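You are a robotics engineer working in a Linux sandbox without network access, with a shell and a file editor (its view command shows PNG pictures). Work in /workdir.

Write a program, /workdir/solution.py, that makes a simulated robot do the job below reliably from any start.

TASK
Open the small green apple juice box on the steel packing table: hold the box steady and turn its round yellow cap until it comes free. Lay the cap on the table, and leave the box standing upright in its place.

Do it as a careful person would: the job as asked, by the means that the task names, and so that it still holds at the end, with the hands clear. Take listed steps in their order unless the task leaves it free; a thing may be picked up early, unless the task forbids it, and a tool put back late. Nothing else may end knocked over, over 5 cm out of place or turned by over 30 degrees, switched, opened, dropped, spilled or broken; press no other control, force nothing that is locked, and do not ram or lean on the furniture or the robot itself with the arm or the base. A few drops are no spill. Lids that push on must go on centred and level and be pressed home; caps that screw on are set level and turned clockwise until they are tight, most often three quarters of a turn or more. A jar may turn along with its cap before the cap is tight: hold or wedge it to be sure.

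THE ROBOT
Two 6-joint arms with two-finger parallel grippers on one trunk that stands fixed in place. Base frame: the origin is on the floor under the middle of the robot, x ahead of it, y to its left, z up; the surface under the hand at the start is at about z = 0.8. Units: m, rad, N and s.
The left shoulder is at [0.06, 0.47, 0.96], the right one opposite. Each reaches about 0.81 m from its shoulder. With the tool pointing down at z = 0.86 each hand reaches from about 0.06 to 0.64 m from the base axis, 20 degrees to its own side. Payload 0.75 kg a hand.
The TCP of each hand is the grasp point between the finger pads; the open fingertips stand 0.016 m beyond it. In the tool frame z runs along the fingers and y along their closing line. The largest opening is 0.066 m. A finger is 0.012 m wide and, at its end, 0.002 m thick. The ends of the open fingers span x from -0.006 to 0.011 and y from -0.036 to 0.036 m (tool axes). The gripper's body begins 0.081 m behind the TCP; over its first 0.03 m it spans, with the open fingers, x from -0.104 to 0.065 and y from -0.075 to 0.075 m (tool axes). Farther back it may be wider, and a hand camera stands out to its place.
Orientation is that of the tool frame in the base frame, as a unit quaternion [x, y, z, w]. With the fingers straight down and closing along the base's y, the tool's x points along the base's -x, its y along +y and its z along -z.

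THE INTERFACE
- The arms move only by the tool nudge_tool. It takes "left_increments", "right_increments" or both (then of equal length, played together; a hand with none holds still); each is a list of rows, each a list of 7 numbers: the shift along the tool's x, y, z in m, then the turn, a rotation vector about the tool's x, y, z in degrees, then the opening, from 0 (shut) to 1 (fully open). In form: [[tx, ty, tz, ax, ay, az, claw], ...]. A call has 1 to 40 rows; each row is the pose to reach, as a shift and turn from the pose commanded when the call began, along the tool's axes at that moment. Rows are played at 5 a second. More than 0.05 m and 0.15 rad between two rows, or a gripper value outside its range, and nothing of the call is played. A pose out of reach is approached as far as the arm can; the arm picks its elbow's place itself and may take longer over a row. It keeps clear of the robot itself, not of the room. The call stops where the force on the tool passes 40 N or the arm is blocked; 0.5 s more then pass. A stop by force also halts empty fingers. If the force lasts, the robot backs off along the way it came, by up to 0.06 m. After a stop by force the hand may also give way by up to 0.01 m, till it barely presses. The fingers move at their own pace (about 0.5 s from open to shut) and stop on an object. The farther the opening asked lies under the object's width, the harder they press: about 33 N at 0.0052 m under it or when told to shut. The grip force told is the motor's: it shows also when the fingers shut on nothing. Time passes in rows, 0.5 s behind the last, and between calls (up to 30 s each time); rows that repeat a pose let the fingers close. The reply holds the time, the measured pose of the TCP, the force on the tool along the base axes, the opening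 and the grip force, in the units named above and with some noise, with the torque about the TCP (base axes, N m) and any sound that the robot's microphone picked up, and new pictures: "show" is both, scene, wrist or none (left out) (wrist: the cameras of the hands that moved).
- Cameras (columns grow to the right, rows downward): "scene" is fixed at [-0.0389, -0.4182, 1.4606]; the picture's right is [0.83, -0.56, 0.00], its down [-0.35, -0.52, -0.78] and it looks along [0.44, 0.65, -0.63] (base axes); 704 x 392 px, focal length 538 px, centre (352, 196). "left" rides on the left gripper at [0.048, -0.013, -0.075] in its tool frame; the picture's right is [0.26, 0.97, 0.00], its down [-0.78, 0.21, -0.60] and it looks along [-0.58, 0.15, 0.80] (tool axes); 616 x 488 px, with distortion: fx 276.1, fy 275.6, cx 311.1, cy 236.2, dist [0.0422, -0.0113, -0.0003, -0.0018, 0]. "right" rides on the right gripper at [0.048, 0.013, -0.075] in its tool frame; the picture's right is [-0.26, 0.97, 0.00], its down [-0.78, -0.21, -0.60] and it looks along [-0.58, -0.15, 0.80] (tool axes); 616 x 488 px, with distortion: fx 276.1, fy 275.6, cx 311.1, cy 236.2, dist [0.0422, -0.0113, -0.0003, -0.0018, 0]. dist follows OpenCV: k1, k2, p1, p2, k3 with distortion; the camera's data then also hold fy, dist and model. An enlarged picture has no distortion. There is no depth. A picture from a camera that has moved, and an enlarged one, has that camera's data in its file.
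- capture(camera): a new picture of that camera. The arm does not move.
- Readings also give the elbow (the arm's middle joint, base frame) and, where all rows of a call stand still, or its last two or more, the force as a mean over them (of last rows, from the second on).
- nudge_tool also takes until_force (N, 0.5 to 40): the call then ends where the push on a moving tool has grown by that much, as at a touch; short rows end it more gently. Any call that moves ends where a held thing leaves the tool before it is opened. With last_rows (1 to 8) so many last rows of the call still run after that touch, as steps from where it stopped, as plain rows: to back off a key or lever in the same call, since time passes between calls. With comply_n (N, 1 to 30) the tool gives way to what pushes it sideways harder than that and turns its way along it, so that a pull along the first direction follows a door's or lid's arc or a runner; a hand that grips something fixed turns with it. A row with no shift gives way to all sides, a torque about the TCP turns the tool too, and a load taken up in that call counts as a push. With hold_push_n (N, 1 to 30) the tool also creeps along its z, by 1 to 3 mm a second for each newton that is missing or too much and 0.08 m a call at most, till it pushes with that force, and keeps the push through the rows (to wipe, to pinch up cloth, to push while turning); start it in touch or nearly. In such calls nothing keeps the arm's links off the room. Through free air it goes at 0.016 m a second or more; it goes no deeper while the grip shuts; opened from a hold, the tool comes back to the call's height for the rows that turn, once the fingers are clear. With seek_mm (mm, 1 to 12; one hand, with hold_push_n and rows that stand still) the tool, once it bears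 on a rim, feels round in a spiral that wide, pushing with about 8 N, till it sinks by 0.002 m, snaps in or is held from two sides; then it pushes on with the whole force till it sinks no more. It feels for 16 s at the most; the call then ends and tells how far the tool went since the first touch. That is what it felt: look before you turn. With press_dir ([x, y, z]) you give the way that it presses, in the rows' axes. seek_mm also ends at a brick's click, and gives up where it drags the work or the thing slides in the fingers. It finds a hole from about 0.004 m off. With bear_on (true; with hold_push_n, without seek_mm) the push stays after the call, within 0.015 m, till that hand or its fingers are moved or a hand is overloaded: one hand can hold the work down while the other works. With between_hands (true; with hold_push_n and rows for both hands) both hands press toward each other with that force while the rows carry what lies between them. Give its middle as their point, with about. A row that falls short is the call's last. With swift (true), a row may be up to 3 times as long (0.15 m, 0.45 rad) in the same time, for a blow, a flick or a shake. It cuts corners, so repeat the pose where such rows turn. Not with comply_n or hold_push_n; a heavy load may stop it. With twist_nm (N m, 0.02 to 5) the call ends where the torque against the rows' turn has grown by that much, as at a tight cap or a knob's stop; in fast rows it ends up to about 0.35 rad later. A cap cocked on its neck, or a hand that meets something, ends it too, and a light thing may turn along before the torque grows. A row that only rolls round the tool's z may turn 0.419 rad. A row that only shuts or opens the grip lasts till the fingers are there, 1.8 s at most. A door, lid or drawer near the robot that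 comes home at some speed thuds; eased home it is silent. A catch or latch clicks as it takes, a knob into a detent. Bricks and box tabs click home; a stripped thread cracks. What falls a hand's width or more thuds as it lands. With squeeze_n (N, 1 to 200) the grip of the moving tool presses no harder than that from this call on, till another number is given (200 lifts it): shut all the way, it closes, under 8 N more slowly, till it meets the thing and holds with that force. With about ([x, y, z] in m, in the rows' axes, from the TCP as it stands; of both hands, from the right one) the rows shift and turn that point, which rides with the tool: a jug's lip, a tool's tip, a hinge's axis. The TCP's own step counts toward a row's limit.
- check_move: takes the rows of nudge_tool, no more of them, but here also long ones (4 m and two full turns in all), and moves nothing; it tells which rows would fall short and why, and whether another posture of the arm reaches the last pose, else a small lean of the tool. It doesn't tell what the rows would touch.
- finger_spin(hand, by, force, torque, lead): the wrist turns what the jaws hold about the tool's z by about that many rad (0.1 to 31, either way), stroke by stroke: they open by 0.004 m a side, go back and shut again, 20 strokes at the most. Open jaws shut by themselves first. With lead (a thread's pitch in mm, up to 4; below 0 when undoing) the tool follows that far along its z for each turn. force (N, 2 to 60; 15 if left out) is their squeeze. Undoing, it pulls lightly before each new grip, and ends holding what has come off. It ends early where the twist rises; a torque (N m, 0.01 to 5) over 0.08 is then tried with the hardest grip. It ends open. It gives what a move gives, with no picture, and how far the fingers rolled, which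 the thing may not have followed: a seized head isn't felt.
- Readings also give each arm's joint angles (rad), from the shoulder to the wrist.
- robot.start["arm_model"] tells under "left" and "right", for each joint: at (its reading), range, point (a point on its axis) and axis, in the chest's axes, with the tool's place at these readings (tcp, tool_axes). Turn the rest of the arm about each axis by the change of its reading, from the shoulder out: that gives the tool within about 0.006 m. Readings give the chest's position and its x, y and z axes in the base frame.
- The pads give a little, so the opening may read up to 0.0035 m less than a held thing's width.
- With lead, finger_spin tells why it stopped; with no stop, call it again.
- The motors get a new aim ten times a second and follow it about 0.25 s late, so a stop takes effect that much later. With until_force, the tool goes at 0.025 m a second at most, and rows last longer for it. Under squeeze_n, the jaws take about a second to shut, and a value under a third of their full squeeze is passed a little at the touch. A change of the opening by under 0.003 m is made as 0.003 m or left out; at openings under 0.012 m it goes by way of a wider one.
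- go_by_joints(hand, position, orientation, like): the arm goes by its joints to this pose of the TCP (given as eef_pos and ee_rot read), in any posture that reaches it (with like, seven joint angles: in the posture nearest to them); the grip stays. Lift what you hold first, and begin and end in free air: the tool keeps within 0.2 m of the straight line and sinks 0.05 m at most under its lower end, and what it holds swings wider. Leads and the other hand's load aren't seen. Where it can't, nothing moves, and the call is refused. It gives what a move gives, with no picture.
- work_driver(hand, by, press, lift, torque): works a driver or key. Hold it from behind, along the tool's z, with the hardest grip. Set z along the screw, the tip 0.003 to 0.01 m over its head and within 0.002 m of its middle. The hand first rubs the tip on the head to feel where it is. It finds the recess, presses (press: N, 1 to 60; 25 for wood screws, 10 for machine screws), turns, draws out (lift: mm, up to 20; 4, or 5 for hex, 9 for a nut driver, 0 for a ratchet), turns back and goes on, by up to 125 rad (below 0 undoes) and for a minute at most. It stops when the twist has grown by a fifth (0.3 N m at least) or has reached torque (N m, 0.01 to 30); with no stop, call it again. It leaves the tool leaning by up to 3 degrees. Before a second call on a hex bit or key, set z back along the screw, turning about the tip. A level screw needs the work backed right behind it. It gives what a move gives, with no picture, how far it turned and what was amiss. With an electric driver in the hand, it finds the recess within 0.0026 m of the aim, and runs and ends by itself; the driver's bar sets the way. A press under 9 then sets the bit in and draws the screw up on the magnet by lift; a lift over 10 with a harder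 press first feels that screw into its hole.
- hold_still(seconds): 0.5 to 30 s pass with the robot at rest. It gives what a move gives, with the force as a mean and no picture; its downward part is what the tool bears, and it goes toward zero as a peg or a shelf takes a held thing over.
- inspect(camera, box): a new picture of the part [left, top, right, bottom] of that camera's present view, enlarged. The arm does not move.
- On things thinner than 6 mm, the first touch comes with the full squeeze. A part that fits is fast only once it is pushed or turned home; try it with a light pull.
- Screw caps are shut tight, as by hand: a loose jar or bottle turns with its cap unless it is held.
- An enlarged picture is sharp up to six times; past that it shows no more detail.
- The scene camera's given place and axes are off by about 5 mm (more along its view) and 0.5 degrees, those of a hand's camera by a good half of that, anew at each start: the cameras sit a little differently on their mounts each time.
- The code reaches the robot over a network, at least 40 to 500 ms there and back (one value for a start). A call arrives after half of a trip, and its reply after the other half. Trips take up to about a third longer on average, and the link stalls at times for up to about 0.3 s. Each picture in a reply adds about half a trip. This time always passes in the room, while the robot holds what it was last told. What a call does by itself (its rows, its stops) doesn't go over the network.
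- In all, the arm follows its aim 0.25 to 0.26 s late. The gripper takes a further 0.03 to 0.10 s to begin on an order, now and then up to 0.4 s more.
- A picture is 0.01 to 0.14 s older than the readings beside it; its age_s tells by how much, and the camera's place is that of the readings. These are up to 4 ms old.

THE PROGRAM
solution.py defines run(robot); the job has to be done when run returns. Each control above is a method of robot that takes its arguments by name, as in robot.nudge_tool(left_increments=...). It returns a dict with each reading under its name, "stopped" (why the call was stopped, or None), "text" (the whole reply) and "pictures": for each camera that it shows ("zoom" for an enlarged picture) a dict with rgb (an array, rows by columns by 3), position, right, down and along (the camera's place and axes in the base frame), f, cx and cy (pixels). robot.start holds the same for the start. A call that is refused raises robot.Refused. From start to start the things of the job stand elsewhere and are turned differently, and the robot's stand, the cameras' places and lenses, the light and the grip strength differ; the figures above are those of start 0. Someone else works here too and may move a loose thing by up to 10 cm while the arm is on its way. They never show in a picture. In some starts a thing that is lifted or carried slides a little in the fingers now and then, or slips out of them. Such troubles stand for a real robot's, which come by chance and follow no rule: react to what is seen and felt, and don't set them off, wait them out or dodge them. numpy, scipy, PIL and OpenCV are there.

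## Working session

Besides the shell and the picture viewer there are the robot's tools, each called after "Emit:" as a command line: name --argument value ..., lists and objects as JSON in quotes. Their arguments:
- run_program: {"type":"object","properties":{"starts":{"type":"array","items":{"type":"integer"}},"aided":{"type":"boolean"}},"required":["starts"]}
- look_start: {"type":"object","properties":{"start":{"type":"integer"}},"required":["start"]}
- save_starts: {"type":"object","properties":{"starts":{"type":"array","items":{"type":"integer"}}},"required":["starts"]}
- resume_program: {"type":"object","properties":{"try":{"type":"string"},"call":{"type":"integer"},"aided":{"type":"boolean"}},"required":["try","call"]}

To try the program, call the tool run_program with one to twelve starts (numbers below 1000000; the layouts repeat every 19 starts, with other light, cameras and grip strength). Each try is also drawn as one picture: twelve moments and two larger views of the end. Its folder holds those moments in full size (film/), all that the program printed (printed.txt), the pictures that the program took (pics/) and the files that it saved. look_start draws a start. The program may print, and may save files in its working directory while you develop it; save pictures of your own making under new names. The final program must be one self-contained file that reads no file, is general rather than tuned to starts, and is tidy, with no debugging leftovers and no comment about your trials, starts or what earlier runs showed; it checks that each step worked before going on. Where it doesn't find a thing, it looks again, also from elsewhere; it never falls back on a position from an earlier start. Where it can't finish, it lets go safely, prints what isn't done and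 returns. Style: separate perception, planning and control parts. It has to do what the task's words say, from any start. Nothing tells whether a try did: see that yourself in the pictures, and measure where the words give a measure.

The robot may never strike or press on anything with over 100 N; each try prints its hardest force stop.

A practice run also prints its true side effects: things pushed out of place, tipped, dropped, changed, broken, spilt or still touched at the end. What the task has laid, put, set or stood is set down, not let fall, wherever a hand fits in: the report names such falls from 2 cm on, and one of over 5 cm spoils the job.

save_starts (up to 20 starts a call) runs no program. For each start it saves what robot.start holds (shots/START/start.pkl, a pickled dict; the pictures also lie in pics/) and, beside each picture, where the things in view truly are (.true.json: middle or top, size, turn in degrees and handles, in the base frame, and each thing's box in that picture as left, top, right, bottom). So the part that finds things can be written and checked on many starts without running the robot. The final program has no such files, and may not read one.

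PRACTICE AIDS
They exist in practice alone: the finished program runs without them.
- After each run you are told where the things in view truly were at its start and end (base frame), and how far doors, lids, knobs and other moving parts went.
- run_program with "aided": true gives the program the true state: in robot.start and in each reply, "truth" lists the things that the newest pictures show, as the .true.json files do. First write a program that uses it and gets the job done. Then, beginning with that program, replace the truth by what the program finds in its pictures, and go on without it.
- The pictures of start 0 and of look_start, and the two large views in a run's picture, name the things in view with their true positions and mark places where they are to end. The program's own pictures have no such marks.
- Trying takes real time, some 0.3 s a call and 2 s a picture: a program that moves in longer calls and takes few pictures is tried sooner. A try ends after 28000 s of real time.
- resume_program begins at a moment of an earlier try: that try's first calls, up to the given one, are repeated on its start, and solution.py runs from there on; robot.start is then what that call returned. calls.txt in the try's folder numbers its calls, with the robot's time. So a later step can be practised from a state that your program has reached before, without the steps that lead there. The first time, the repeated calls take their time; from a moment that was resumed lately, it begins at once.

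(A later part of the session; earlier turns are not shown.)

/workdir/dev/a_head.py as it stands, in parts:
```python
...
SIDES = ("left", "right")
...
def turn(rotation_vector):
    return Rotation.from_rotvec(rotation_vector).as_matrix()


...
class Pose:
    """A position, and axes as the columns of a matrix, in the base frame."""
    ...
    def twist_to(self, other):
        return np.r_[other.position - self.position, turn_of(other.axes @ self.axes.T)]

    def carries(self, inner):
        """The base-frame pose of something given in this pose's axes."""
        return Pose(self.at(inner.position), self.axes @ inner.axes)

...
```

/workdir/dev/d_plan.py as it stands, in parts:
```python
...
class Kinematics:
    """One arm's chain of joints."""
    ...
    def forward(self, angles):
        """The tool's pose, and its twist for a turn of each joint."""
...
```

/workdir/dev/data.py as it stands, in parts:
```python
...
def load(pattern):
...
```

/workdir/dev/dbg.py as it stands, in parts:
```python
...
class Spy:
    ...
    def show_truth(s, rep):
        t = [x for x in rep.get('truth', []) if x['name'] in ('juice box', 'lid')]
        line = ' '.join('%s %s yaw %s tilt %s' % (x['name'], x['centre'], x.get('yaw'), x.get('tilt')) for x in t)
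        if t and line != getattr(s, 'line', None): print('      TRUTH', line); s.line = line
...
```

```bash
cd /workdir; cut -c1-240 runs/007_start0/printed.txt | sed -n 4,150p | sed 's/juice box/box/'
```

```text
search scene #2: mid [323.6  -6.5 880. ] yaw 118.2 lean [-0.1 -0. ] match 0.94 
Plan(holder='left', turner='right', heading=np.float64(-1.077778755445351))
   #3 t4.8 go_by l n0  p[250.3 130.5 921.8] F[ 7.6 -9.6 -7.8] M[0.43, 0.2, -0.08] w66.0 g0 q6 0.02 
   #4 t5.5 nudge l n1  p[249.  130.  932.6] F[  4.6 -11.3  -8.1] M[0.33, 0.17, 0.08] w66.0 g0 q6 0.02 
track left #5: mid [328.3 -12.1 886.8] yaw 120.8 lean [0.7 1.7] match 0.92 moved [ 4.6 -5.7  6.8] deg [-1.7  0.8  2.6]
   #6 t7.3 nudge l n4  p[277.8  73.6 894.6] F[-1.9  7.2  8.3] M[0.42, 0.26, -0.08] w66.0 g0 q6 0.00 
   #7 t8.1 nudge l n1  p[280.1  69.2 897.6] F[-3.   8.4  5.3] M[0.21, 0.12, -0.03] w66.0 g0 q6 0.01 
track left #8: mid [327.4 -10.2 886.2] yaw 119.4 lean [1.2 0.7] match 0.92 moved [-0.9  1.9 -0.6] deg [ 0.9  0.5 -1.4]
box in hand [ 0.2  0.1 94.9]
   #9 t9.5 nudge l n2  p[296.4  41.7 878.8] F[-4.5  7.   7.6] M[0.43, 0.23, 0.07] w66.0 g0 q6 0.02 
   #10 t10.3 nudge l n1  p[299.7  37.8 883.1] F[-4.9  6.8  7.9] M[0.45, 0.18, -0.07] w66.0 g0 q6 0.02 
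track left #11: mid [327.2 -11.1 887.7] yaw 117.2 lean [0.5 2.3] match 0.85 moved [-0.2 -0.9  1.5] deg [-1.6 -0.8 -2.2]
box in hand [-4.7 -0.3 56.5]
   #12 t11.7 nudge l n2  p[320.9  -2.8 870.2] F[-4.8  7.   8.5] M[0.44, 0.22, 0.08] w66.0 g0 q6 0.05 
   #13 t12.4 nudge l n1  p[323.8  -6.6 875.5] F[-4.7  7.3  9.2] M[0.44, 0.19, -0.03] w66.0 g0 q6 0.05 
   #14 t13.3 nudge l n1  p[325.5  -6.7 875.9] F[-3.5  5.4 -0.2] M[-0.07, -0.05, 0.01] w66.0 g0 q6 0.05 
box in hand [-2.2 -0.9  4.8]
   #15 t14.1 nudge l n1  p[325.   -6.5 874.3] F[ 2.7 -2.8  5.3] M[-0.03, -0.07, -0.09] w66.0 g0 q6 0.05 
   #16 t16.4 nudge l n3 {'squeeze_n': 20} p[324.7  -5.9 872.8] F[ 1.1 -2.4  5.6] M[0.41, 0.25, 0.09] w36.6 g18 q6 0.05 
      TRUTH box [0.321, -0.01, 0.859] yaw -62.0 tilt 1 lid [0.322, -0.01, 0.916] yaw -62.0 tilt 1
grip 0.0366
   #17 t17.2 nudge l n1  p[324.4  -5.7 872.6] F[-2.2  1.8 12.6] M[0.36, 0.22, 0.04] w36.7 g19 q6 0.04 
      TRUTH box [0.32, -0.01, 0.859] yaw -62.0 tilt 1 lid [0.321, -0.01, 0.916] yaw -62.0 tilt 1
   #18 t19.4 nudge r n8  p[ 283.8  -77.  1027.3] F[-2.7 -5.   1.9] M[-0.32, 0.16, -0.05] w66.0 g0 q6 0.05 
   #19 t20.7 nudge r n4  p[322.8  -7.4 972.6] F[-14.6 -23.8  -9.2] M[0.34, -0.09, -0.04] w66.0 g0 q6 0.04 
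track right #21: mid [324.  -16.  878.2] yaw 116.2 lean [1.1 1.5] match 0.98 moved [ 0.4 -9.6 -1.8] deg [-1.5  1.2 -2.1]
   #22 t22.3 nudge r n2  p[325.1 -12.3 947.7] F[3.5 6.6 6.5] M[-0.39, 0.09, -0.04] w44.0 g0 q6 0.04 
   #23 t23.0 nudge r n1  p[325.1 -13.4 941.1] F[4.1 6.  6.3] M[-0.31, 0.24, -0.01] w44.0 g0 q6 0.02 
      TRUTH box [0.32, -0.011, 0.859] yaw -62.0 tilt 1 lid [0.321, -0.01, 0.916] yaw -62.0 tilt 1
track right #25: mid [324.2 -15.2 877.8] yaw 115.9 lean [1.3 1.6] match 0.98 moved [ 0.2  0.8 -0.3] deg [-0.1  0.1 -0.2]
   #26 t24.3 nudge r n1  p[326.5 -13.6 926.6] F[3.3 6.4 6.8] M[-0.44, 0.08, 0.03] w44.0 g0 q6 0.03 
   #27 t25.1 nudge r n1  p[326.4 -13.6 923.2] F[ 4.   5.9 -1. ] M[0.22, 0.0, -0.02] w44.0 g0 q6 0.03 
   #28 t25.9 nudge r n1  p[324.9 -14.1 923.7] F[-4.8 -8.3 -8.5] M[0.37, -0.08, -0.04] w44.0 g0 q6 0.03 
      TRUTH box [0.32, -0.011, 0.859] yaw -62.0 tilt 1 lid [0.321, -0.011, 0.916] yaw -62.0 tilt 1
   #29 t26.6 nudge r n1  p[326.2 -12.7 926.3] F[-4.3 -6.3 -8.4] M[-0.06, -0.07, 0.03] w44.0 g0 q6 0.02 
cap in hand [ 1.5  0.2 18.5]
   #30 t27.4 nudge r n1  p[325.4 -13.7 927.6] F[-11.8 -18.3  -5.9] M[0.41, -0.12, -0.01] w44.0 g0 q6 0.02 
   #31 t28.8 nudge r n3 {'squeeze_n': 30} p[325.7 -13.2 929.3] F[-3.4 -5.9 -0.4] M[0.03, 0.12, -0.03] w26.0 g33 q6 0.02 
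grip 0.026
   #32 t29.5 nudge r n1  p[325.8 -13.2 929.3] F[-5.2 -5.3 -0.6] M[-0.02, 0.14, -0.36] w26.0 g33 q6 0.00 
      TRUTH box [0.321, -0.011, 0.859] yaw -62.0 tilt 1 lid [0.321, -0.011, 0.916] yaw -61.0 tilt 1
   roll lag [-0.1  0.4  1.7] H [324.7  -6.4 872.3] 0.0366
   #33 t30.3 nudge r n1  p[325.8 -13.2 929.3] F[-4.3 -6.5  0.2] M[0.05, 0.13, -0.39] w26.0 g32 q6 -0.05 
      TRUTH box [0.321, -0.011, 0.859] yaw -62.0 tilt 1 lid [0.321, -0.011, 0.916] yaw -58.0 tilt 1
   roll lag [-0.   0.4  1.5] H [324.8  -6.3 872.3] 0.0366
   #34 t31.0 nudge r n1  p[325.9 -13.1 929.4] F[-4.6 -6.7  0.3] M[0.05, 0.13, -0.41] w26.0 g33 q6 -0.09 
      TRUTH box [0.321, -0.011, 0.859] yaw -62.0 tilt 1 lid [0.321, -0.011, 0.916] yaw -55.0 tilt 1
   roll lag [-0.1  0.3  1.8] H [324.8  -6.3 872.3] 0.0366
   #35 t31.8 nudge r n1  p[325.9 -13.1 929.4] F[-5.4 -7.   0. ] M[0.06, 0.18, -0.35] w26.0 g33 q6 -0.15 
      TRUTH box [0.321, -0.011, 0.859] yaw -62.0 tilt 1 lid [0.321, -0.011, 0.916] yaw -52.0 tilt 1
   roll lag [-0.   0.3  1.6] H [324.9  -6.3 872.3] 0.0366
   #36 t32.5 nudge r n1  p[325.9 -13.  929.4] F[-4.9 -7.4  0.3] M[0.15, 0.08, -0.24] w26.0 g33 q6 -0.26 
      TRUTH box [0.321, -0.011, 0.859] yaw -62.0 tilt 1 lid [0.321, -0.011, 0.916] yaw -46.0 tilt 1
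   roll lag [-0.1  0.4  1.2] H [325.   -6.3 872.3] 0.0366
   #37 t33.5 nudge r n2  p[325.7 -12.9 929.6] F[-4.3 -5.8  0.7] M[0.27, 0.06, -0.1] w26.0 g33 q6 -0.46 
      TRUTH box [0.321, -0.011, 0.859] yaw -62.0 tilt 1 lid [0.321, -0.011, 0.916] yaw -34.0 tilt 0
   roll lag [-0.   0.4  0.6] H [325.1  -6.2 872.3] 0.0366
   #38 t34.9 nudge r n4  p[325.4 -12.9 929.9] F[-3.6 -8.  -0.4] M[0.2, 0.07, -0.09] w26.0 g33 q6 -0.96 
      TRUTH box [0.321, -0.011, 0.859] yaw -62.0 tilt 1 lid [0.322, -0.01, 0.917] yaw -5.0 tilt 0
   roll lag [-0.2  0.3  0.5] H [325.2  -6.2 872.3] 0.0366
   #39 t37.0 nudge r n8  p[324.8 -14.  930.3] F[ 3.9 10.4  7.9] M[-0.15, 0.0, -0.06] w26.0 g32 q6 -2.06 
      TRUTH box [0.321, -0.011, 0.859] yaw -62.0 tilt 1 lid [0.322, -0.01, 0.917] yaw 58.0 tilt 1
   roll lag [-0.7 -0.1  0.8] H [325.2  -6.4 872.1] 0.0366
track right #41: mid [324.4 -16.6 879.9] yaw 115.9 lean [-0.3  3.8] match 1.00 moved [ 0.2 -1.3  2.1] deg [-2.2 -1.5  0. ]
   #42 t39.3 nudge r n3  p[324.7 -14.1 930.5] F[-0.7 -1.4 -0.7] M[0.09, 0.07, 0.0] w45.0 g0 q6 -2.06 
      TRUTH box [0.321, -0.011, 0.859] yaw -62.0 tilt 1 lid [0.322, -0.011, 0.917] yaw 58.0 tilt 1
   #43 t43.3 nudge r n17  p[326.6 -11.8 931.2] F[1.  1.4 2.4] M[-0.22, 0.09, 0.03] w45.0 g0 q6 0.02 
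      TRUTH box [0.321, -0.011, 0.859] yaw -62.0 tilt 0 lid [0.322, -0.011, 0.917] yaw 58.0 tilt 0
track right #45: mid [323.9 -15.9 879.4] yaw 114.5 lean [2.3 3.1] match 0.98 moved [-0.3 -0.6  1.5] deg [-1.6  1.  -1.4]
   #46 t44.5 nudge r n1  p[326.4 -13.4 927.4] F[-15.5 -24.4  -5.4] M[0.29, -0.31, 0.02] w45.0 g0 q6 0.03 
   #47 t45.3 nudge r n1  p[325.9 -12.9 925.5] F[-14.5 -25.2  -5.4] M[0.37, -0.12, 0.04] w45.0 g0 q6 0.03 
   #48 t46.1 nudge r n1  p[326.  -12.  925.3] F[11.  20.2  2.9] M[-0.36, 0.02, -0.05] w45.0 g0 q6 0.03 
   #49 t46.8 nudge r n1  p[326.5 -12.7 924.3] F[14.7 24.3  3.8] M[-0.28, 0.32, -0.04] w45.0 g0 q6 0.03 
   #50 t47.6 nudge r n1  p[326.8 -13.1 924.4] F[ 2.2  3.1 -7.1] M[0.38, -0.08, -0.03] w45.0 g0 q6 0.02 
cap in hand [ 0.7  0.8 15.2]
   #51 t48.4 nudge r n1  p[326.2 -14.2 926.7] F[-11.6 -22.3  -5.7] M[0.35, -0.12, -0.04] w45.0 g0 q6 0.02 
   #52 t49.7 nudge r n3 {'squeeze_n': 30} p[325.9 -13.9 926.9] F[-5.1 -8.2  0.5] M[0.13, 0.06, -0.04] w26.0 g33 q6 0.02 
grip 0.026
   #53 t50.9 nudge r n3  p[326.  -14.  927.2] F[-3.3 -6.  -0.3] M[-0.3, -0.07, -0.03] w26.0 g33 q6 -0.26 
      TRUTH box [0.321, -0.011, 0.859] yaw -62.0 tilt 1 lid [0.322, -0.011, 0.918] yaw 74.0 tilt 1
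   roll lag [0.3 0.5 0.6] H [325.2  -6.6 872.2] 0.0366
   #54 t54.2 nudge r n13  p[327.2 -13.7 928.5] F[ 8.6 13.3  8.4] M[-0.28, -0.1, -0.05] w26.0 g34 q6 -2.06 
      TRUTH box [0.322, -0.011, 0.859] yaw -62.0 tilt 1 lid [0.323, -0.011, 0.919] yaw 178.0 tilt 1
   roll lag [-0.5  0.3  0.6] H [325.9  -6.3 872.1] 0.0366
      TRUTH box [0.322, -0.011, 0.859] yaw -62.0 tilt 1 lid [0.323, -0.01, 0.919] yaw 178.0 tilt 1
track right #56: mid [326.1 -17.2 882.3] yaw 115.5 lean [-0.9  5.3] match 1.00 moved [ 2.2 -1.4  2.9] deg [-2.2 -3.1  1.1]
   #57 t56.5 nudge r n3  p[327.4 -13.7 928.6] F[-1.1 -1.7 -0.1] M[0.11, 0.03, 0.0] w45.0 g0 q6 -2.06 
      TRUTH box [0.321, -0.011, 0.859] yaw -62.0 tilt 1 lid [0.322, -0.011, 0.919] yaw 179.0 tilt 1
   #58 t60.4 nudge r n17  p[326.7 -13.4 927.2] F[-2.5 -4.4  0.6] M[-0.29, 0.16, 0.06] w45.0 g0 q6 0.02 
track right #60: mid [323.3 -16.7 881. ] yaw 113.3 lean [3.6 4.2] match 0.98 moved [-0.6 -0.9  1.6] deg [-1.1  1.2 -1.3]
   #61 t61.7 nudge r n1  p[325.8 -11.9 929.4] F[-15.5 -25.4  -6.7] M[0.29, -0.28, 0.02] w45.0 g0 q6 0.03 
   #62 t62.5 nudge r n1  p[326.8 -12.4 928.8] F[-10.4 -16.6  -2.4] M[0.06, -0.17, -0.03] w45.0 g0 q6 0.03 
cap in hand [ 0.9 -0.1 18.1]
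   #63 t63.3 nudge r n1  p[326.7 -13.3 932.6] F[-13.6 -23.6  -6.5] M[0.4, -0.15, 0.0] w45.0 g0 q6 0.02 
   #64 t64.7 nudge r n3 {'squeeze_n': 30} p[326.9 -13.4 932.7] F[-3.7 -6.6  0. ] M[-0.14, 0.02, -0.01] w26.1 g33 q6 0.03 
      TRUTH box [0.321, -0.011, 0.859] yaw -62.0 tilt 1 lid [0.322, -0.011, 0.919] yaw 179.0 tilt 0
grip 0.0261
   #65 t65.8 nudge r n3  p[327.1 -13.3 932.9] F[-5.9 -7.7  0.1] M[-0.37, -0.11, -0.07] w26.1 g33 q6 -0.26 
      TRUTH box [0.322, -0.011, 0.859] yaw -62.0 tilt 1 lid [0.322, -0.011, 0.919] yaw -164.0 tilt 1
   roll lag [0.2 0.3 0.5] H [325.6  -6.4 872.1] 0.0366
   #66 t69.0 nudge r n13  p[327.1 -13.3 933.9] F[0.7 2.  3.5] M[0.16, -0.06, -0.04] w26.1 g33 q6 -2.06 
      TRUTH box [0.322, -0.01, 0.859] yaw -62.0 tilt 1 lid [0.323, -0.01, 0.92] yaw -61.0 tilt 6
   roll lag [-0.2  0.2  0.5] H [325.8  -6.2 872. ] 0.0366
track right #68: mid [326.  -17.6 883.8] yaw 116.8 lean [-0.2  6.2] match 0.99 moved [ 2.7 -0.9  2.8] deg [-1.9 -3.5  3.6]
   #69 t71.3 nudge r n3  p[327.2 -13.3 934.1] F[-3.7 -5.9 -2.1] M[0.24, -0.01, 0.03] w45.1 g0 q6 -2.07 
      TRUTH box [0.322, -0.011, 0.859] yaw -62.0 tilt 1 lid [0.322, -0.011, 0.919] yaw -61.0 tilt 1
   #70 t75.2 nudge r n17  p[326.9 -12.4 934.7] F[-15.6 -26.5  -6.9] M[0.34, -0.2, 0.04] w45.1 g0 q6 0.02 
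      TRUTH box [0.321, -0.011, 0.859] yaw -62.0 tilt 0 lid [0.322, -0.011, 0.919] yaw -61.0 tilt 0
track right #72: mid [323.1 -17.4 881. ] yaw 113.9 lean [4.4 5.4] match 0.99 moved [-0.2 -0.7  0. ] deg [-1.2  0.8  0.5]
   #73 t76.7 nudge r n1  p[326.4 -11.6 929.7] F[-14.1 -21.9  -4.5] M[0.18, -0.25, 0.01] w45.1 g0 q6 0.03 
   #74 t77.4 nudge r n1  p[326.7 -11.3 929.9] F[-6.5 -9.6 -4.3] M[0.31, -0.07, -0.02] w45.1 g0 q6 0.03 
   #75 t78.2 nudge r n1  p[328.7 -12.3 929.9] F[11.7 20.9  5.3] M[-0.29, 0.3, -0.04] w45.1 g0 q6 0.02 
   #76 t79.0 nudge r n1  p[327.6 -11.2 925.6] F[15.2 25.2  3.7] M[-0.3, 0.26, 0.02] w45.1 g0 q6 0.03 
   #77 t79.7 nudge r n1  p[326.6 -11.5 929. ] F[ -6.3 -10.3  -8.3] M[0.29, -0.31, -0.02] w45.1 g0 q6 0.02 
cap in hand [ 1.1 -0.9 18.4]
   #78 t80.5 nudge r n1  p[326.6 -11.8 930.8] F[-0.8 -2.2 -0.3] M[-0.11, 0.15, 0.01] w45.1 g0 q6 0.02 
   #79 t81.8 nudge r n3 {'squeeze_n': 30} p[327.3 -11.8 932.3] F[6.1 9.7 5.2] M[-0.33, 0.27, 0.02] w26.2 g33 q6 0.02 
      TRUTH box [0.321, -0.011, 0.859] yaw -62.0 tilt 0 lid [0.322, -0.01, 0.921] yaw -61.0 tilt 0
grip 0.0262
   #80 t83.0 nudge r n3  p[327.2 -11.9 932.7] F[ -5.7 -10.7  -2.4] M[0.42, -0.12, -0.04] w26.2 g32 q6 -0.27 
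      TRUTH box [0.321, -0.011, 0.859] yaw -62.0 tilt 0 lid [0.322, -0.011, 0.921] yaw -44.0 tilt 2
   roll lag [0.1 0.1 0.4] H [325.3  -6.7 871.9] 0.0366
   #81 t86.2 nudge r n13  p[326.4 -11.8 931.4] F[ 7.  10.7  2.3] M[-0.04, 0.17, -0.03] w26.2 g33 q6 -2.07 
      TRUTH box [0.322, -0.011, 0.859] yaw -62.0 tilt 1 lid [0.323, -0.009, 0.92] yaw 59.0 tilt 10
   roll lag [-0.3  0.   0.6] H [325.8  -6.4 871.9] 0.0366
track right #83: mid [325.4 -18.4 884.1] yaw 117.8 lean [0.9 8.6] match 0.99 moved [ 2.3 -1.   3.1] deg [-3.1 -3.1  4.1]
   #84 t88.9 nudge r n3  p[326.4 -11.7 931.4] F[-3.8 -6.3 -1.7] M[0.2, 0.0, 0.02] w45.2 g0 q6 -2.07 
      TRUTH box [0.322, -0.011, 0.859] yaw -62.0 tilt 0 lid [0.322, -0.011, 0.919] yaw 59.0 tilt 0
   #85 t92.8 nudge r n17  p[326.7 -11.4 933.6] F[0.5 0.7 2.2] M[-0.36, 0.12, 0.07] w45.2 g0 q6 0.02 
track right #87: mid [323.9 -16.3 880.4] yaw 114.6 lean [3.3 4. ] match 0.99 moved [ 0.9  1.1 -0.7] deg [ 1.4 -1.1  0.8]
   #88 t94.1 nudge r n1  p[327.2 -11.3 920.1] F[16.6 28.7  2.6] M[-0.21, 0.24, 0.03] w45.2 g0 q6 0.03 
   #89 t95.0 nudge r n1  p[327.8 -11.2 933.2] F[12.  21.9  1. ] M[0.03, 0.11, 0.04] w45.2 g0 q6 0.03 
   #90 t96.0 nudge r n2  p[326.6 -14.1 927.8] F[-1.2 -1.4  3.7] M[-0.1, -0.06, 0.0] w45.2 g0 q6 0.03 
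   #91 t96.8 nudge r n1  p[326.9 -12.8 924.9] F[-15.  -25.2  -5.6] M[0.42, -0.13, -0.05] w45.2 g0 q6 0.02 
   #92 t97.6 nudge r n1  p[326.5 -11.9 925.2] F[-1.7 -1.9 -4.4] M[-0.11, -0.04, 0.04] w45.2 g0 q6 0.03 
cap in hand [ 0.9 -0.7 15.1]
   #93 t98.3 nudge r n1  p[326.5 -12.5 928.4] F[-13.9 -23.5  -5.8] M[0.36, -0.13, 0.0] w45.2 g0 q6 0.03 
   #94 t99.7 nudge r n3 {'squeeze_n': 30} p[326.6 -12.5 928.5] F[-3.2 -5.1  1.1] M[-0.28, 0.27, 0.0] w26.1 g33 q6 0.03 
      TRUTH box [0.321, -0.011, 0.859] yaw -62.0 tilt 0 lid [0.321, -0.011, 0.919] yaw 59.0 tilt 0
grip 0.0261
   #95 t100.8 nudge r n3  p[326.9 -12.5 928.6] F[-5.6 -8.7  1.1] M[-0.1, 0.08, -0.06] w26.1 g33 q6 -0.27 
      TRUTH box [0.321, -0.011, 0.859] yaw -62.0 tilt 0 lid [0.322, -0.011, 0.919] yaw 76.0 tilt 1
   roll lag [0.2 0.1 0.3] H [325.5  -6.6 871.8] 0.0366
   #96 t104.0 nudge r n13  p[326.1 -12.9 930. ] F[3.6 6.3 3.6] M[-0.01, 0.02, -0.01] w26.1 g33 q6 -2.06 
      TRUTH box [0.322, -0.01, 0.859] yaw -62.0 tilt 1 lid [0.323, -0.01, 0.921] yaw 178.0 tilt 8
   roll lag [-0.5  0.1  0.6] H [326.3  -6.3 872.1] 0.0366
      TRUTH box [0.322, -0.01, 0.859] yaw -62.0 tilt 1 lid [0.323, -0.01, 0.921] yaw 179.0 tilt 8
```

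View /workdir/runs/007_start0/sheet.png

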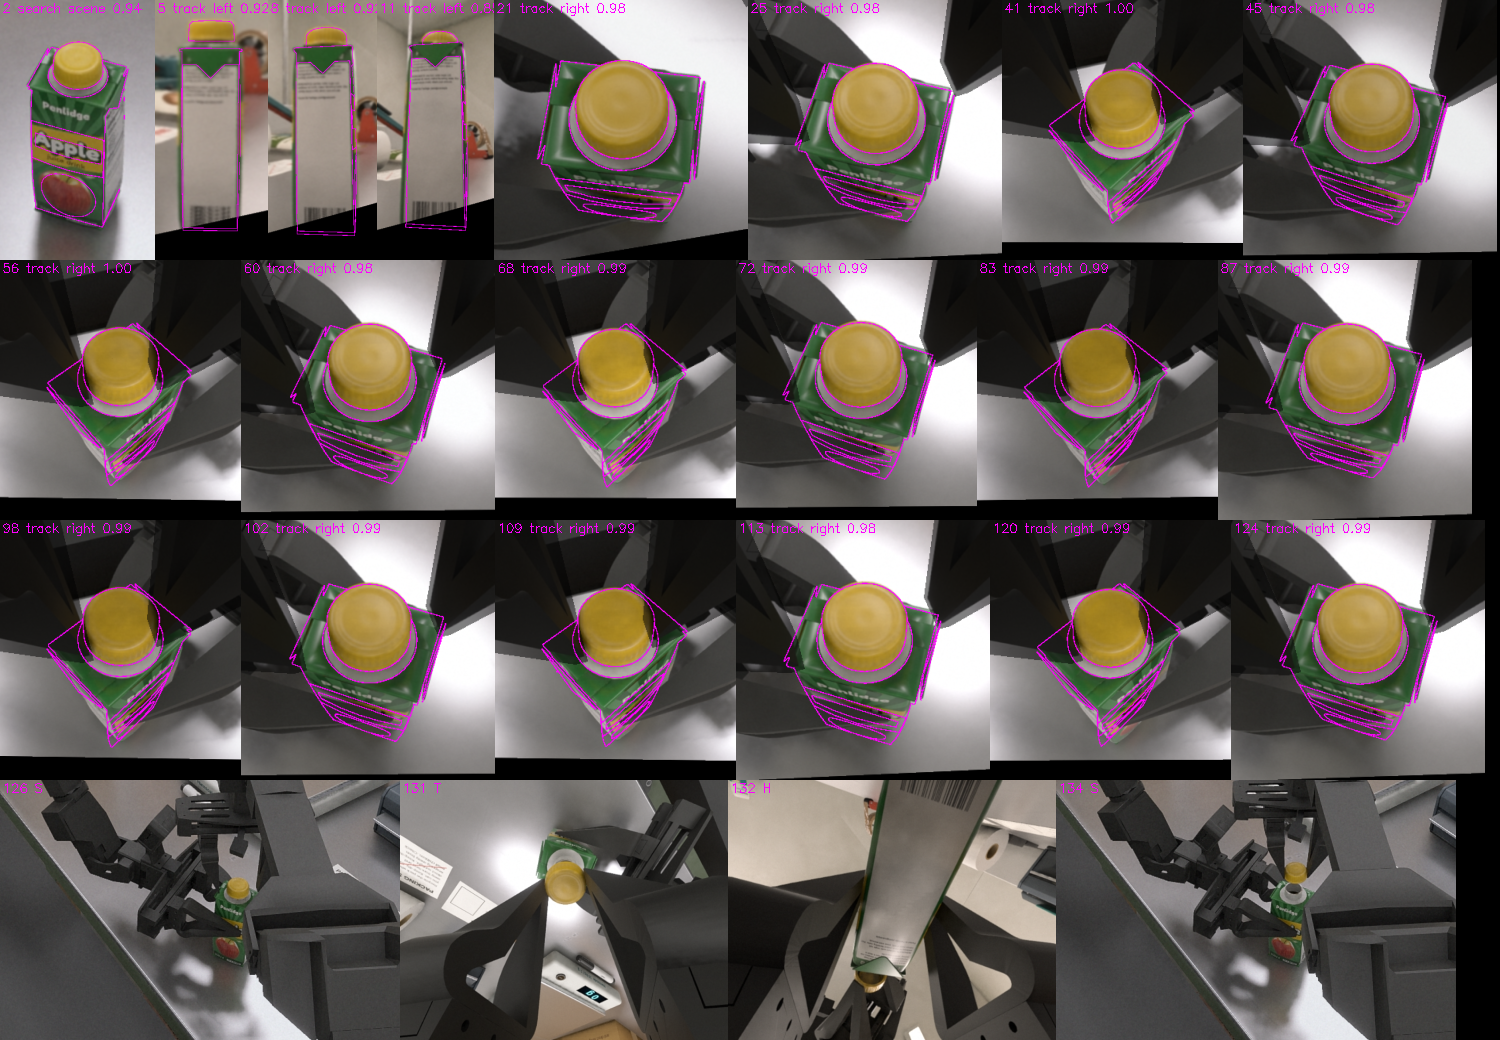

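```bash
cd /workdir; cat > dev/t_servo.py <<'E'
import sys,pickle
exec(open('dev/a_head.py').read()+open('dev/d_plan.py').read())
np.set_printoptions(precision=0,suppress=True,linewidth=200,formatter={'float':lambda x:'%5.0f'%x})
def series(run):
    L=pickle.load(open(f'runs/{run}/log.pkl','rb')); st=L[0][2]
    K={h:Kinematics(st,h) for h in SIDES}
    P=lambda rep,h:Pose(np.array(rep[h+'_eef_pos']),Rotation.from_quat(rep[h+'_ee_rot']).as_matrix())
    aim={h:P(st,h) for h in SIDES}; out={h:[] for h in SIDES}
    for k,(name,kw,rep) in enumerate(L):
        if name=='go_by_joints': h=kw['hand']; aim[h]=Pose(np.array(kw['position']),Rotation.from_quat(kw['orientation']).as_matrix())
        elif name=='nudge_tool':
            h='left' if 'left_increments' in kw else 'right'; r=np.array(kw[h+'_increments'][-1])
            aim[h]=aim[h].carries(Pose(r[:3],turn(np.radians(r[3:6]))))
            if rep['stopped'] or 'out of reach' in rep['text']: aim[h]=P(rep,h)
        else: continue
        q=np.array(rep[h+'_joint angles']); m=P(rep,h)
        def ik(p):
            x=q.copy()
            for _ in range(5):
                t,J=K[h].forward(x); x=x+np.linalg.pinv(J,rcond=1e-3)@t.twist_to(p)
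            return x[[0,1,3,4,5,6]]
        out[h].append((k,ik(aim[h]),ik(m),rep))
    return out
if __name__=='__main__':
    S=series(sys.argv[1])[sys.argv[2]]
    for (k0,a0,m0,_),(k,a,m,rep) in zip(S,S[1:]):
        if int(sys.argv[3])<=k<=int(sys.argv[4]): print('%3d'%k,'dA',(a-a0)[:5]*1e3,'dM',(m-m0)[:5]*1e3,'lag',(a-m)[:5]*1e3,'z %.1f'%(rep[sys.argv[2]+'_eef_pos'][2]*1e3))
E
OMP_NUM_THREADS=1 timeout 300 python3 dev/t_servo.py 007_start0 right 18 130
```

```text
 19 dA [   -0   346  -406    -0    60] dM [    0   347  -389     1    48] lag [   -2    10   -19     4     8] z 972.6
 22 dA [  -12     3   101     5   -71] dM [  -10     5    74     3   -58] lag [   -4     8     8     5    -5] z 947.7
 23 dA [   -4     9     7     5    -5] dM [   -2     7    10     2    -6] lag [   -7    10     5     8    -4] z 941.1
 26 dA [   -2    12    29     4   -38] dM [   -5    14    23     7   -30] lag [   -3     8    11     6   -12] z 926.6
 27 dA [    8   -28     8   -10    -6] dM [    1     1    10    -3   -12] lag [    4   -21     9    -2    -6] z 923.2
 28 dA [    2    -3   -17     0    13] dM [    3    -2     2    -2     4] lag [    2   -22   -11     1     3] z 923.7
 29 dA [   -6    -1    -5     5    -6] dM [   -1     1   -10     0     2] lag [   -2   -24    -5     5    -6] z 926.3
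 30 dA [    2    22    -5    -5    18] dM [   -0    -1    -3     1    10] lag [    0    -1    -8    -1     2] z 927.6
 31 dA [    0     0    -0    -0     0] dM [   -0     2    -9    -0     7] lag [    0    -3     2    -1    -5] z 929.3
 32 dA [    0    -0    -0    -0     0] dM [    0     0    -0    -0     0] lag [    0    -3     2    -1    -5] z 929.3
 33 dA [    0    -0    -0    -0     0] dM [    0     0    -0    -1     0] lag [   -0    -3     2     0    -5] z 929.3
 34 dA [    0    -0    -0    -0     0] dM [   -0    -0     0     1    -1] lag [    0    -3     2    -1    -4] z 929.4
 35 dA [    0    -0    -0    -0     0] dM [    0     0    -0    -1     0] lag [    0    -3     2     0    -4] z 929.4
 36 dA [    0    -0    -0    -0     0] dM [   -0     1    -3     0     2] lag [    0    -5     5     0    -6] z 929.4
 37 dA [    0    -0     0    -0     0] dM [    1    -1     0    -3    -0] lag [   -1    -5     4     3    -6] z 929.6
 38 dA [    1    -2     2    -0     0] dM [    1    -1     0    -1     0] lag [   -1    -6     6     3    -6] z 929.9
 39 dA [    0    -6     6    -0    -2] dM [    0    -1     1    -1     5] lag [   -1   -10    11     4   -12] z 930.3
 42 dA [    0     0    -0    -0     0] dM [    1    -2     2    -2    -2] lag [   -2    -9     8     6   -11] z 930.5
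 43 dA [   -2     8    -8     1     0] dM [   -2     2    -6     2    -8] lag [   -2    -2     7     4    -2] z 931.2
 46 dA [   -4    39   -54     8    51] dM [   -4    26   -33     8    40] lag [   -1    11   -15     4     9] z 927.4
 47 dA [    4     6    -8     1     6] dM [    2    11   -14    -1    12] lag [    1     6    -9     6     3] z 925.5
 48 dA [   -4   -29    16     2   -12] dM [   -0     0    -0     2    -4] lag [   -3   -23     7     5    -5] z 925.3
 49 dA [   -1    -5     3    -8    -2] dM [   -1    -1     6    -0    -5] lag [   -2   -27     4    -2    -2] z 924.3
 50 dA [    5    -3   -13    -1     9] dM [    0     3    -5    -3     6] lag [    3   -33    -4    -1     0] z 924.4
 51 dA [   -3    32    -7     1    12] dM [    0    -2    -5    -1    12] lag [   -0     0    -7     1     1] z 926.7
 52 dA [   -0    -0     0     0    -0] dM [    1     0    -1    -0     1] lag [   -1    -0    -5     1    -0] z 926.9
 53 dA [    1    -0    -1    -0     1] dM [    2     2    -4    -7     4] lag [   -3    -2    -2     8    -4] z 927.2
 54 dA [    1    -8     9    -0    -2] dM [   -1     1    -6    -2     1] lag [   -1   -11    13     9    -6] z 928.5
 57 dA [    0     0     0     0     0] dM [   -0    -2     4    -1    -4] lag [   -0    -9     9    10    -2] z 928.6
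 58 dA [   -2     9    -8     1     1] dM [   -0     2     2     5    -1] lag [   -2    -2    -1     5    -0] z 927.2
 61 dA [   -6    28   -46    18    41] dM [   -2    20   -42    14    38] lag [   -6     7    -4     9     3] z 929.4
 62 dA [   -4     2    -1     4    -0] dM [   -3     1    -0     3    -0] lag [   -6     7    -5    10     3] z 928.8
 63 dA [    6    -8    -7   -10    10] dM [   -1     2   -15     1    20] lag [    1    -2     3    -1    -7] z 932.6
 64 dA [    0    -0     0     0    -0] dM [    1    -1     1    -3    -1] lag [    1    -2     2     2    -6] z 932.7
 65 dA [    1    -0    -1    -0     1] dM [    1    -1     0    -3    -1] lag [    0    -1     1     4    -4] z 932.9
 66 dA [    1    -9     9    -0    -2] dM [    0    -3     2    -0    -3] lag [    1    -6     8     4    -3] z 933.9
 69 dA [    0     0    -0    -0     0] dM [    0     2    -5    -1     4] lag [    1    -9    12     5    -7] z 934.1
 70 dA [   -2     9    -8     1     1] dM [    1     3    -7     2     4] lag [   -1    -2    11     4   -10] z 934.7
 73 dA [   -3    37   -46     6    39] dM [   -0    31   -38     5    32] lag [   -4     4     2     4    -4] z 929.7
 74 dA [   -2   -23     8     1    -6] dM [   -1     1    -3     2     1] lag [   -6   -21    13     3   -11] z 929.9
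 75 dA [   -1    -3     8    -6    -5] dM [   -3    -1     2    -2    -2] lag [   -3   -22    19    -1   -14] z 929.9
 76 dA [    8    -2     0     5    -0] dM [    3     1    12    -2   -14] lag [    1   -26     8     5     0] z 925.6
 77 dA [   -4    -2   -19     3    13] dM [    0    -2    -8     3    12] lag [   -4   -26    -3     5     1] z 929.0
 78 dA [    4    26   -10    -5    12] dM [   -1     0    -7     1     8] lag [    1    -0    -7    -1     5] z 930.8
 79 dA [    0     0    -0    -0     0] dM [   -0     1    -7    -3     5] lag [    1    -2     1     2    -0] z 932.3
 80 dA [    1    -0    -1    -0     1] dM [    0     0    -2    -1     2] lag [    1    -2     2     3    -2] z 932.7
 81 dA [    1    -9    10    -0    -2] dM [    2    -0     5    -1    -4] lag [    1   -11     7     3     0] z 931.4
 84 dA [   -0     0    -0    -0     0] dM [    0     1    -1    -0     1] lag [    0   -12     8     3    -0] z 931.4
 85 dA [   -2     9    -9     1     1] dM [    0    -1    -5    -1     4] lag [   -2    -1     4     5    -3] z 933.6
 88 dA [   -1   -54    84    -8   -79] dM [   -0    -9    61    -1   -62] lag [   -3   -46    27    -2   -19] z 920.1
 89 dA [   -1   -25     0    -0    -2] dM [    0   -36    20    -3   -17] lag [   -3   -35     7     0    -4] z 933.2
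 90 dA [   -1    49     5     5     9] dM [   -0     3    14    -1     0] lag [   -4    11    -2     7     4] z 927.8
 91 dA [   -0     5   -14     4     1] dM [   -0    13   -14     3     6] lag [   -4     3    -2     8    -1] z 924.9
 92 dA [   -0   -28     8     1    -7] dM [    0     1    -3     4    -0] lag [   -5   -26     8     6    -8] z 925.2
 93 dA [    5    25   -20    -6    20] dM [   -1     0   -11     2    14] lag [    1    -1    -1    -2    -1] z 928.4
 94 dA [    0    -0     0    -0    -0] dM [   -0     0    -1    -0     1] lag [    1    -1    -0    -2    -2] z 928.5
 95 dA [    1    -0    -1    -0     1] dM [    2    -2     2    -6    -3] lag [    0     0    -3     4     2] z 928.6
 96 dA [    1    -9     9    -0    -2] dM [    2     1    -7    -2    10] lag [   -0   -10    13     6   -10] z 930.0
 99 dA [   -0    -0     0     0    -0] dM [   -0     0    -1    -0     0] lag [    0   -10    13     6   -10] z 930.0
100 dA [   -2     9    -9     1     1] dM [   -0    -1    -3     3     1] lag [   -2    -0     8     4   -10] z 931.5
103 dA [    9    12   -15   -24    -1] dM [    5     6    -2   -19    -7] lag [    3     6    -5    -2    -5] z 928.6
104 dA [   -3    -6    -7     2    18] dM [    1     2    -4    -2    11] lag [   -1    -2    -9     2     2] z 929.1
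105 dA [    0     0    -0    -0     0] dM [    0    -0    -3     0     3] lag [   -2    -2    -6     2    -1] z 930.1
106 dA [    1    -0    -1    -0     1] dM [    1    -1    -2    -0     1] lag [   -2    -1    -5     2    -1] z 931.3
107 dA [    1    -9     9    -0    -2] dM [    1    -1     3    -4    -2] lag [   -1    -9     2     5    -1] z 930.8
110 dA [    0     0     0    -0    -0] dM [   -0     1    -2     1     2] lag [   -1   -10     4     4    -3] z 931.0
111 dA [   -2     9    -9     1     1] dM [   -0     1    -9     0     5] lag [   -3    -2     4     4    -7] z 932.8
114 dA [   -9    25   -26    22    24] dM [   -8    20   -22    18    19] lag [   -3     4    -1     8    -1] z 928.8
115 dA [    3    -4   -13    -8    15] dM [    0     1   -12    -1    14] lag [   -0    -1    -1     1    -0] z 931.9
116 dA [    0    -0     0     0    -0] dM [    0     1    -2     0     1] lag [   -0    -2     1     1    -1] z 931.9
117 dA [    1    -0    -1    -0     1] dM [    1     1    -8    -1     6] lag [   -1    -3     8     1    -6] z 933.5
118 dA [    1    -9    10    -0    -2] dM [    2    -2     6    -3    -5] lag [   -1   -11    11     4    -3] z 932.7
121 dA [   -0     0    -0    -0    -0] dM [    0     3    -6    -1     5] lag [   -1   -13    17     5    -8] z 932.9
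122 dA [   -2     9    -9     1     1] dM [    0    -0     6    -1    -5] lag [   -4    -4     2     7    -2] z 931.2
127 dA [   -3   -38    54     7   -52] dM [   -2    -5    43     6   -44] lag [   -5   -36    13     8   -10] z 921.0
128 dA [   -1   -17     3     1    -4] dM [   -1   -22    15     1   -14] lag [   -4   -32     2     8     1] z 928.2
129 dA [   -0    -0     0     0    -0] dM [   -1    -3     3     2    -1] lag [   -3   -29    -1     7     2] z 928.8
130 dA [    3    34  -107    -6   102] dM [   -0     3   -93     1    96] lag [    0     1   -15    -1     7] z 955.1
```

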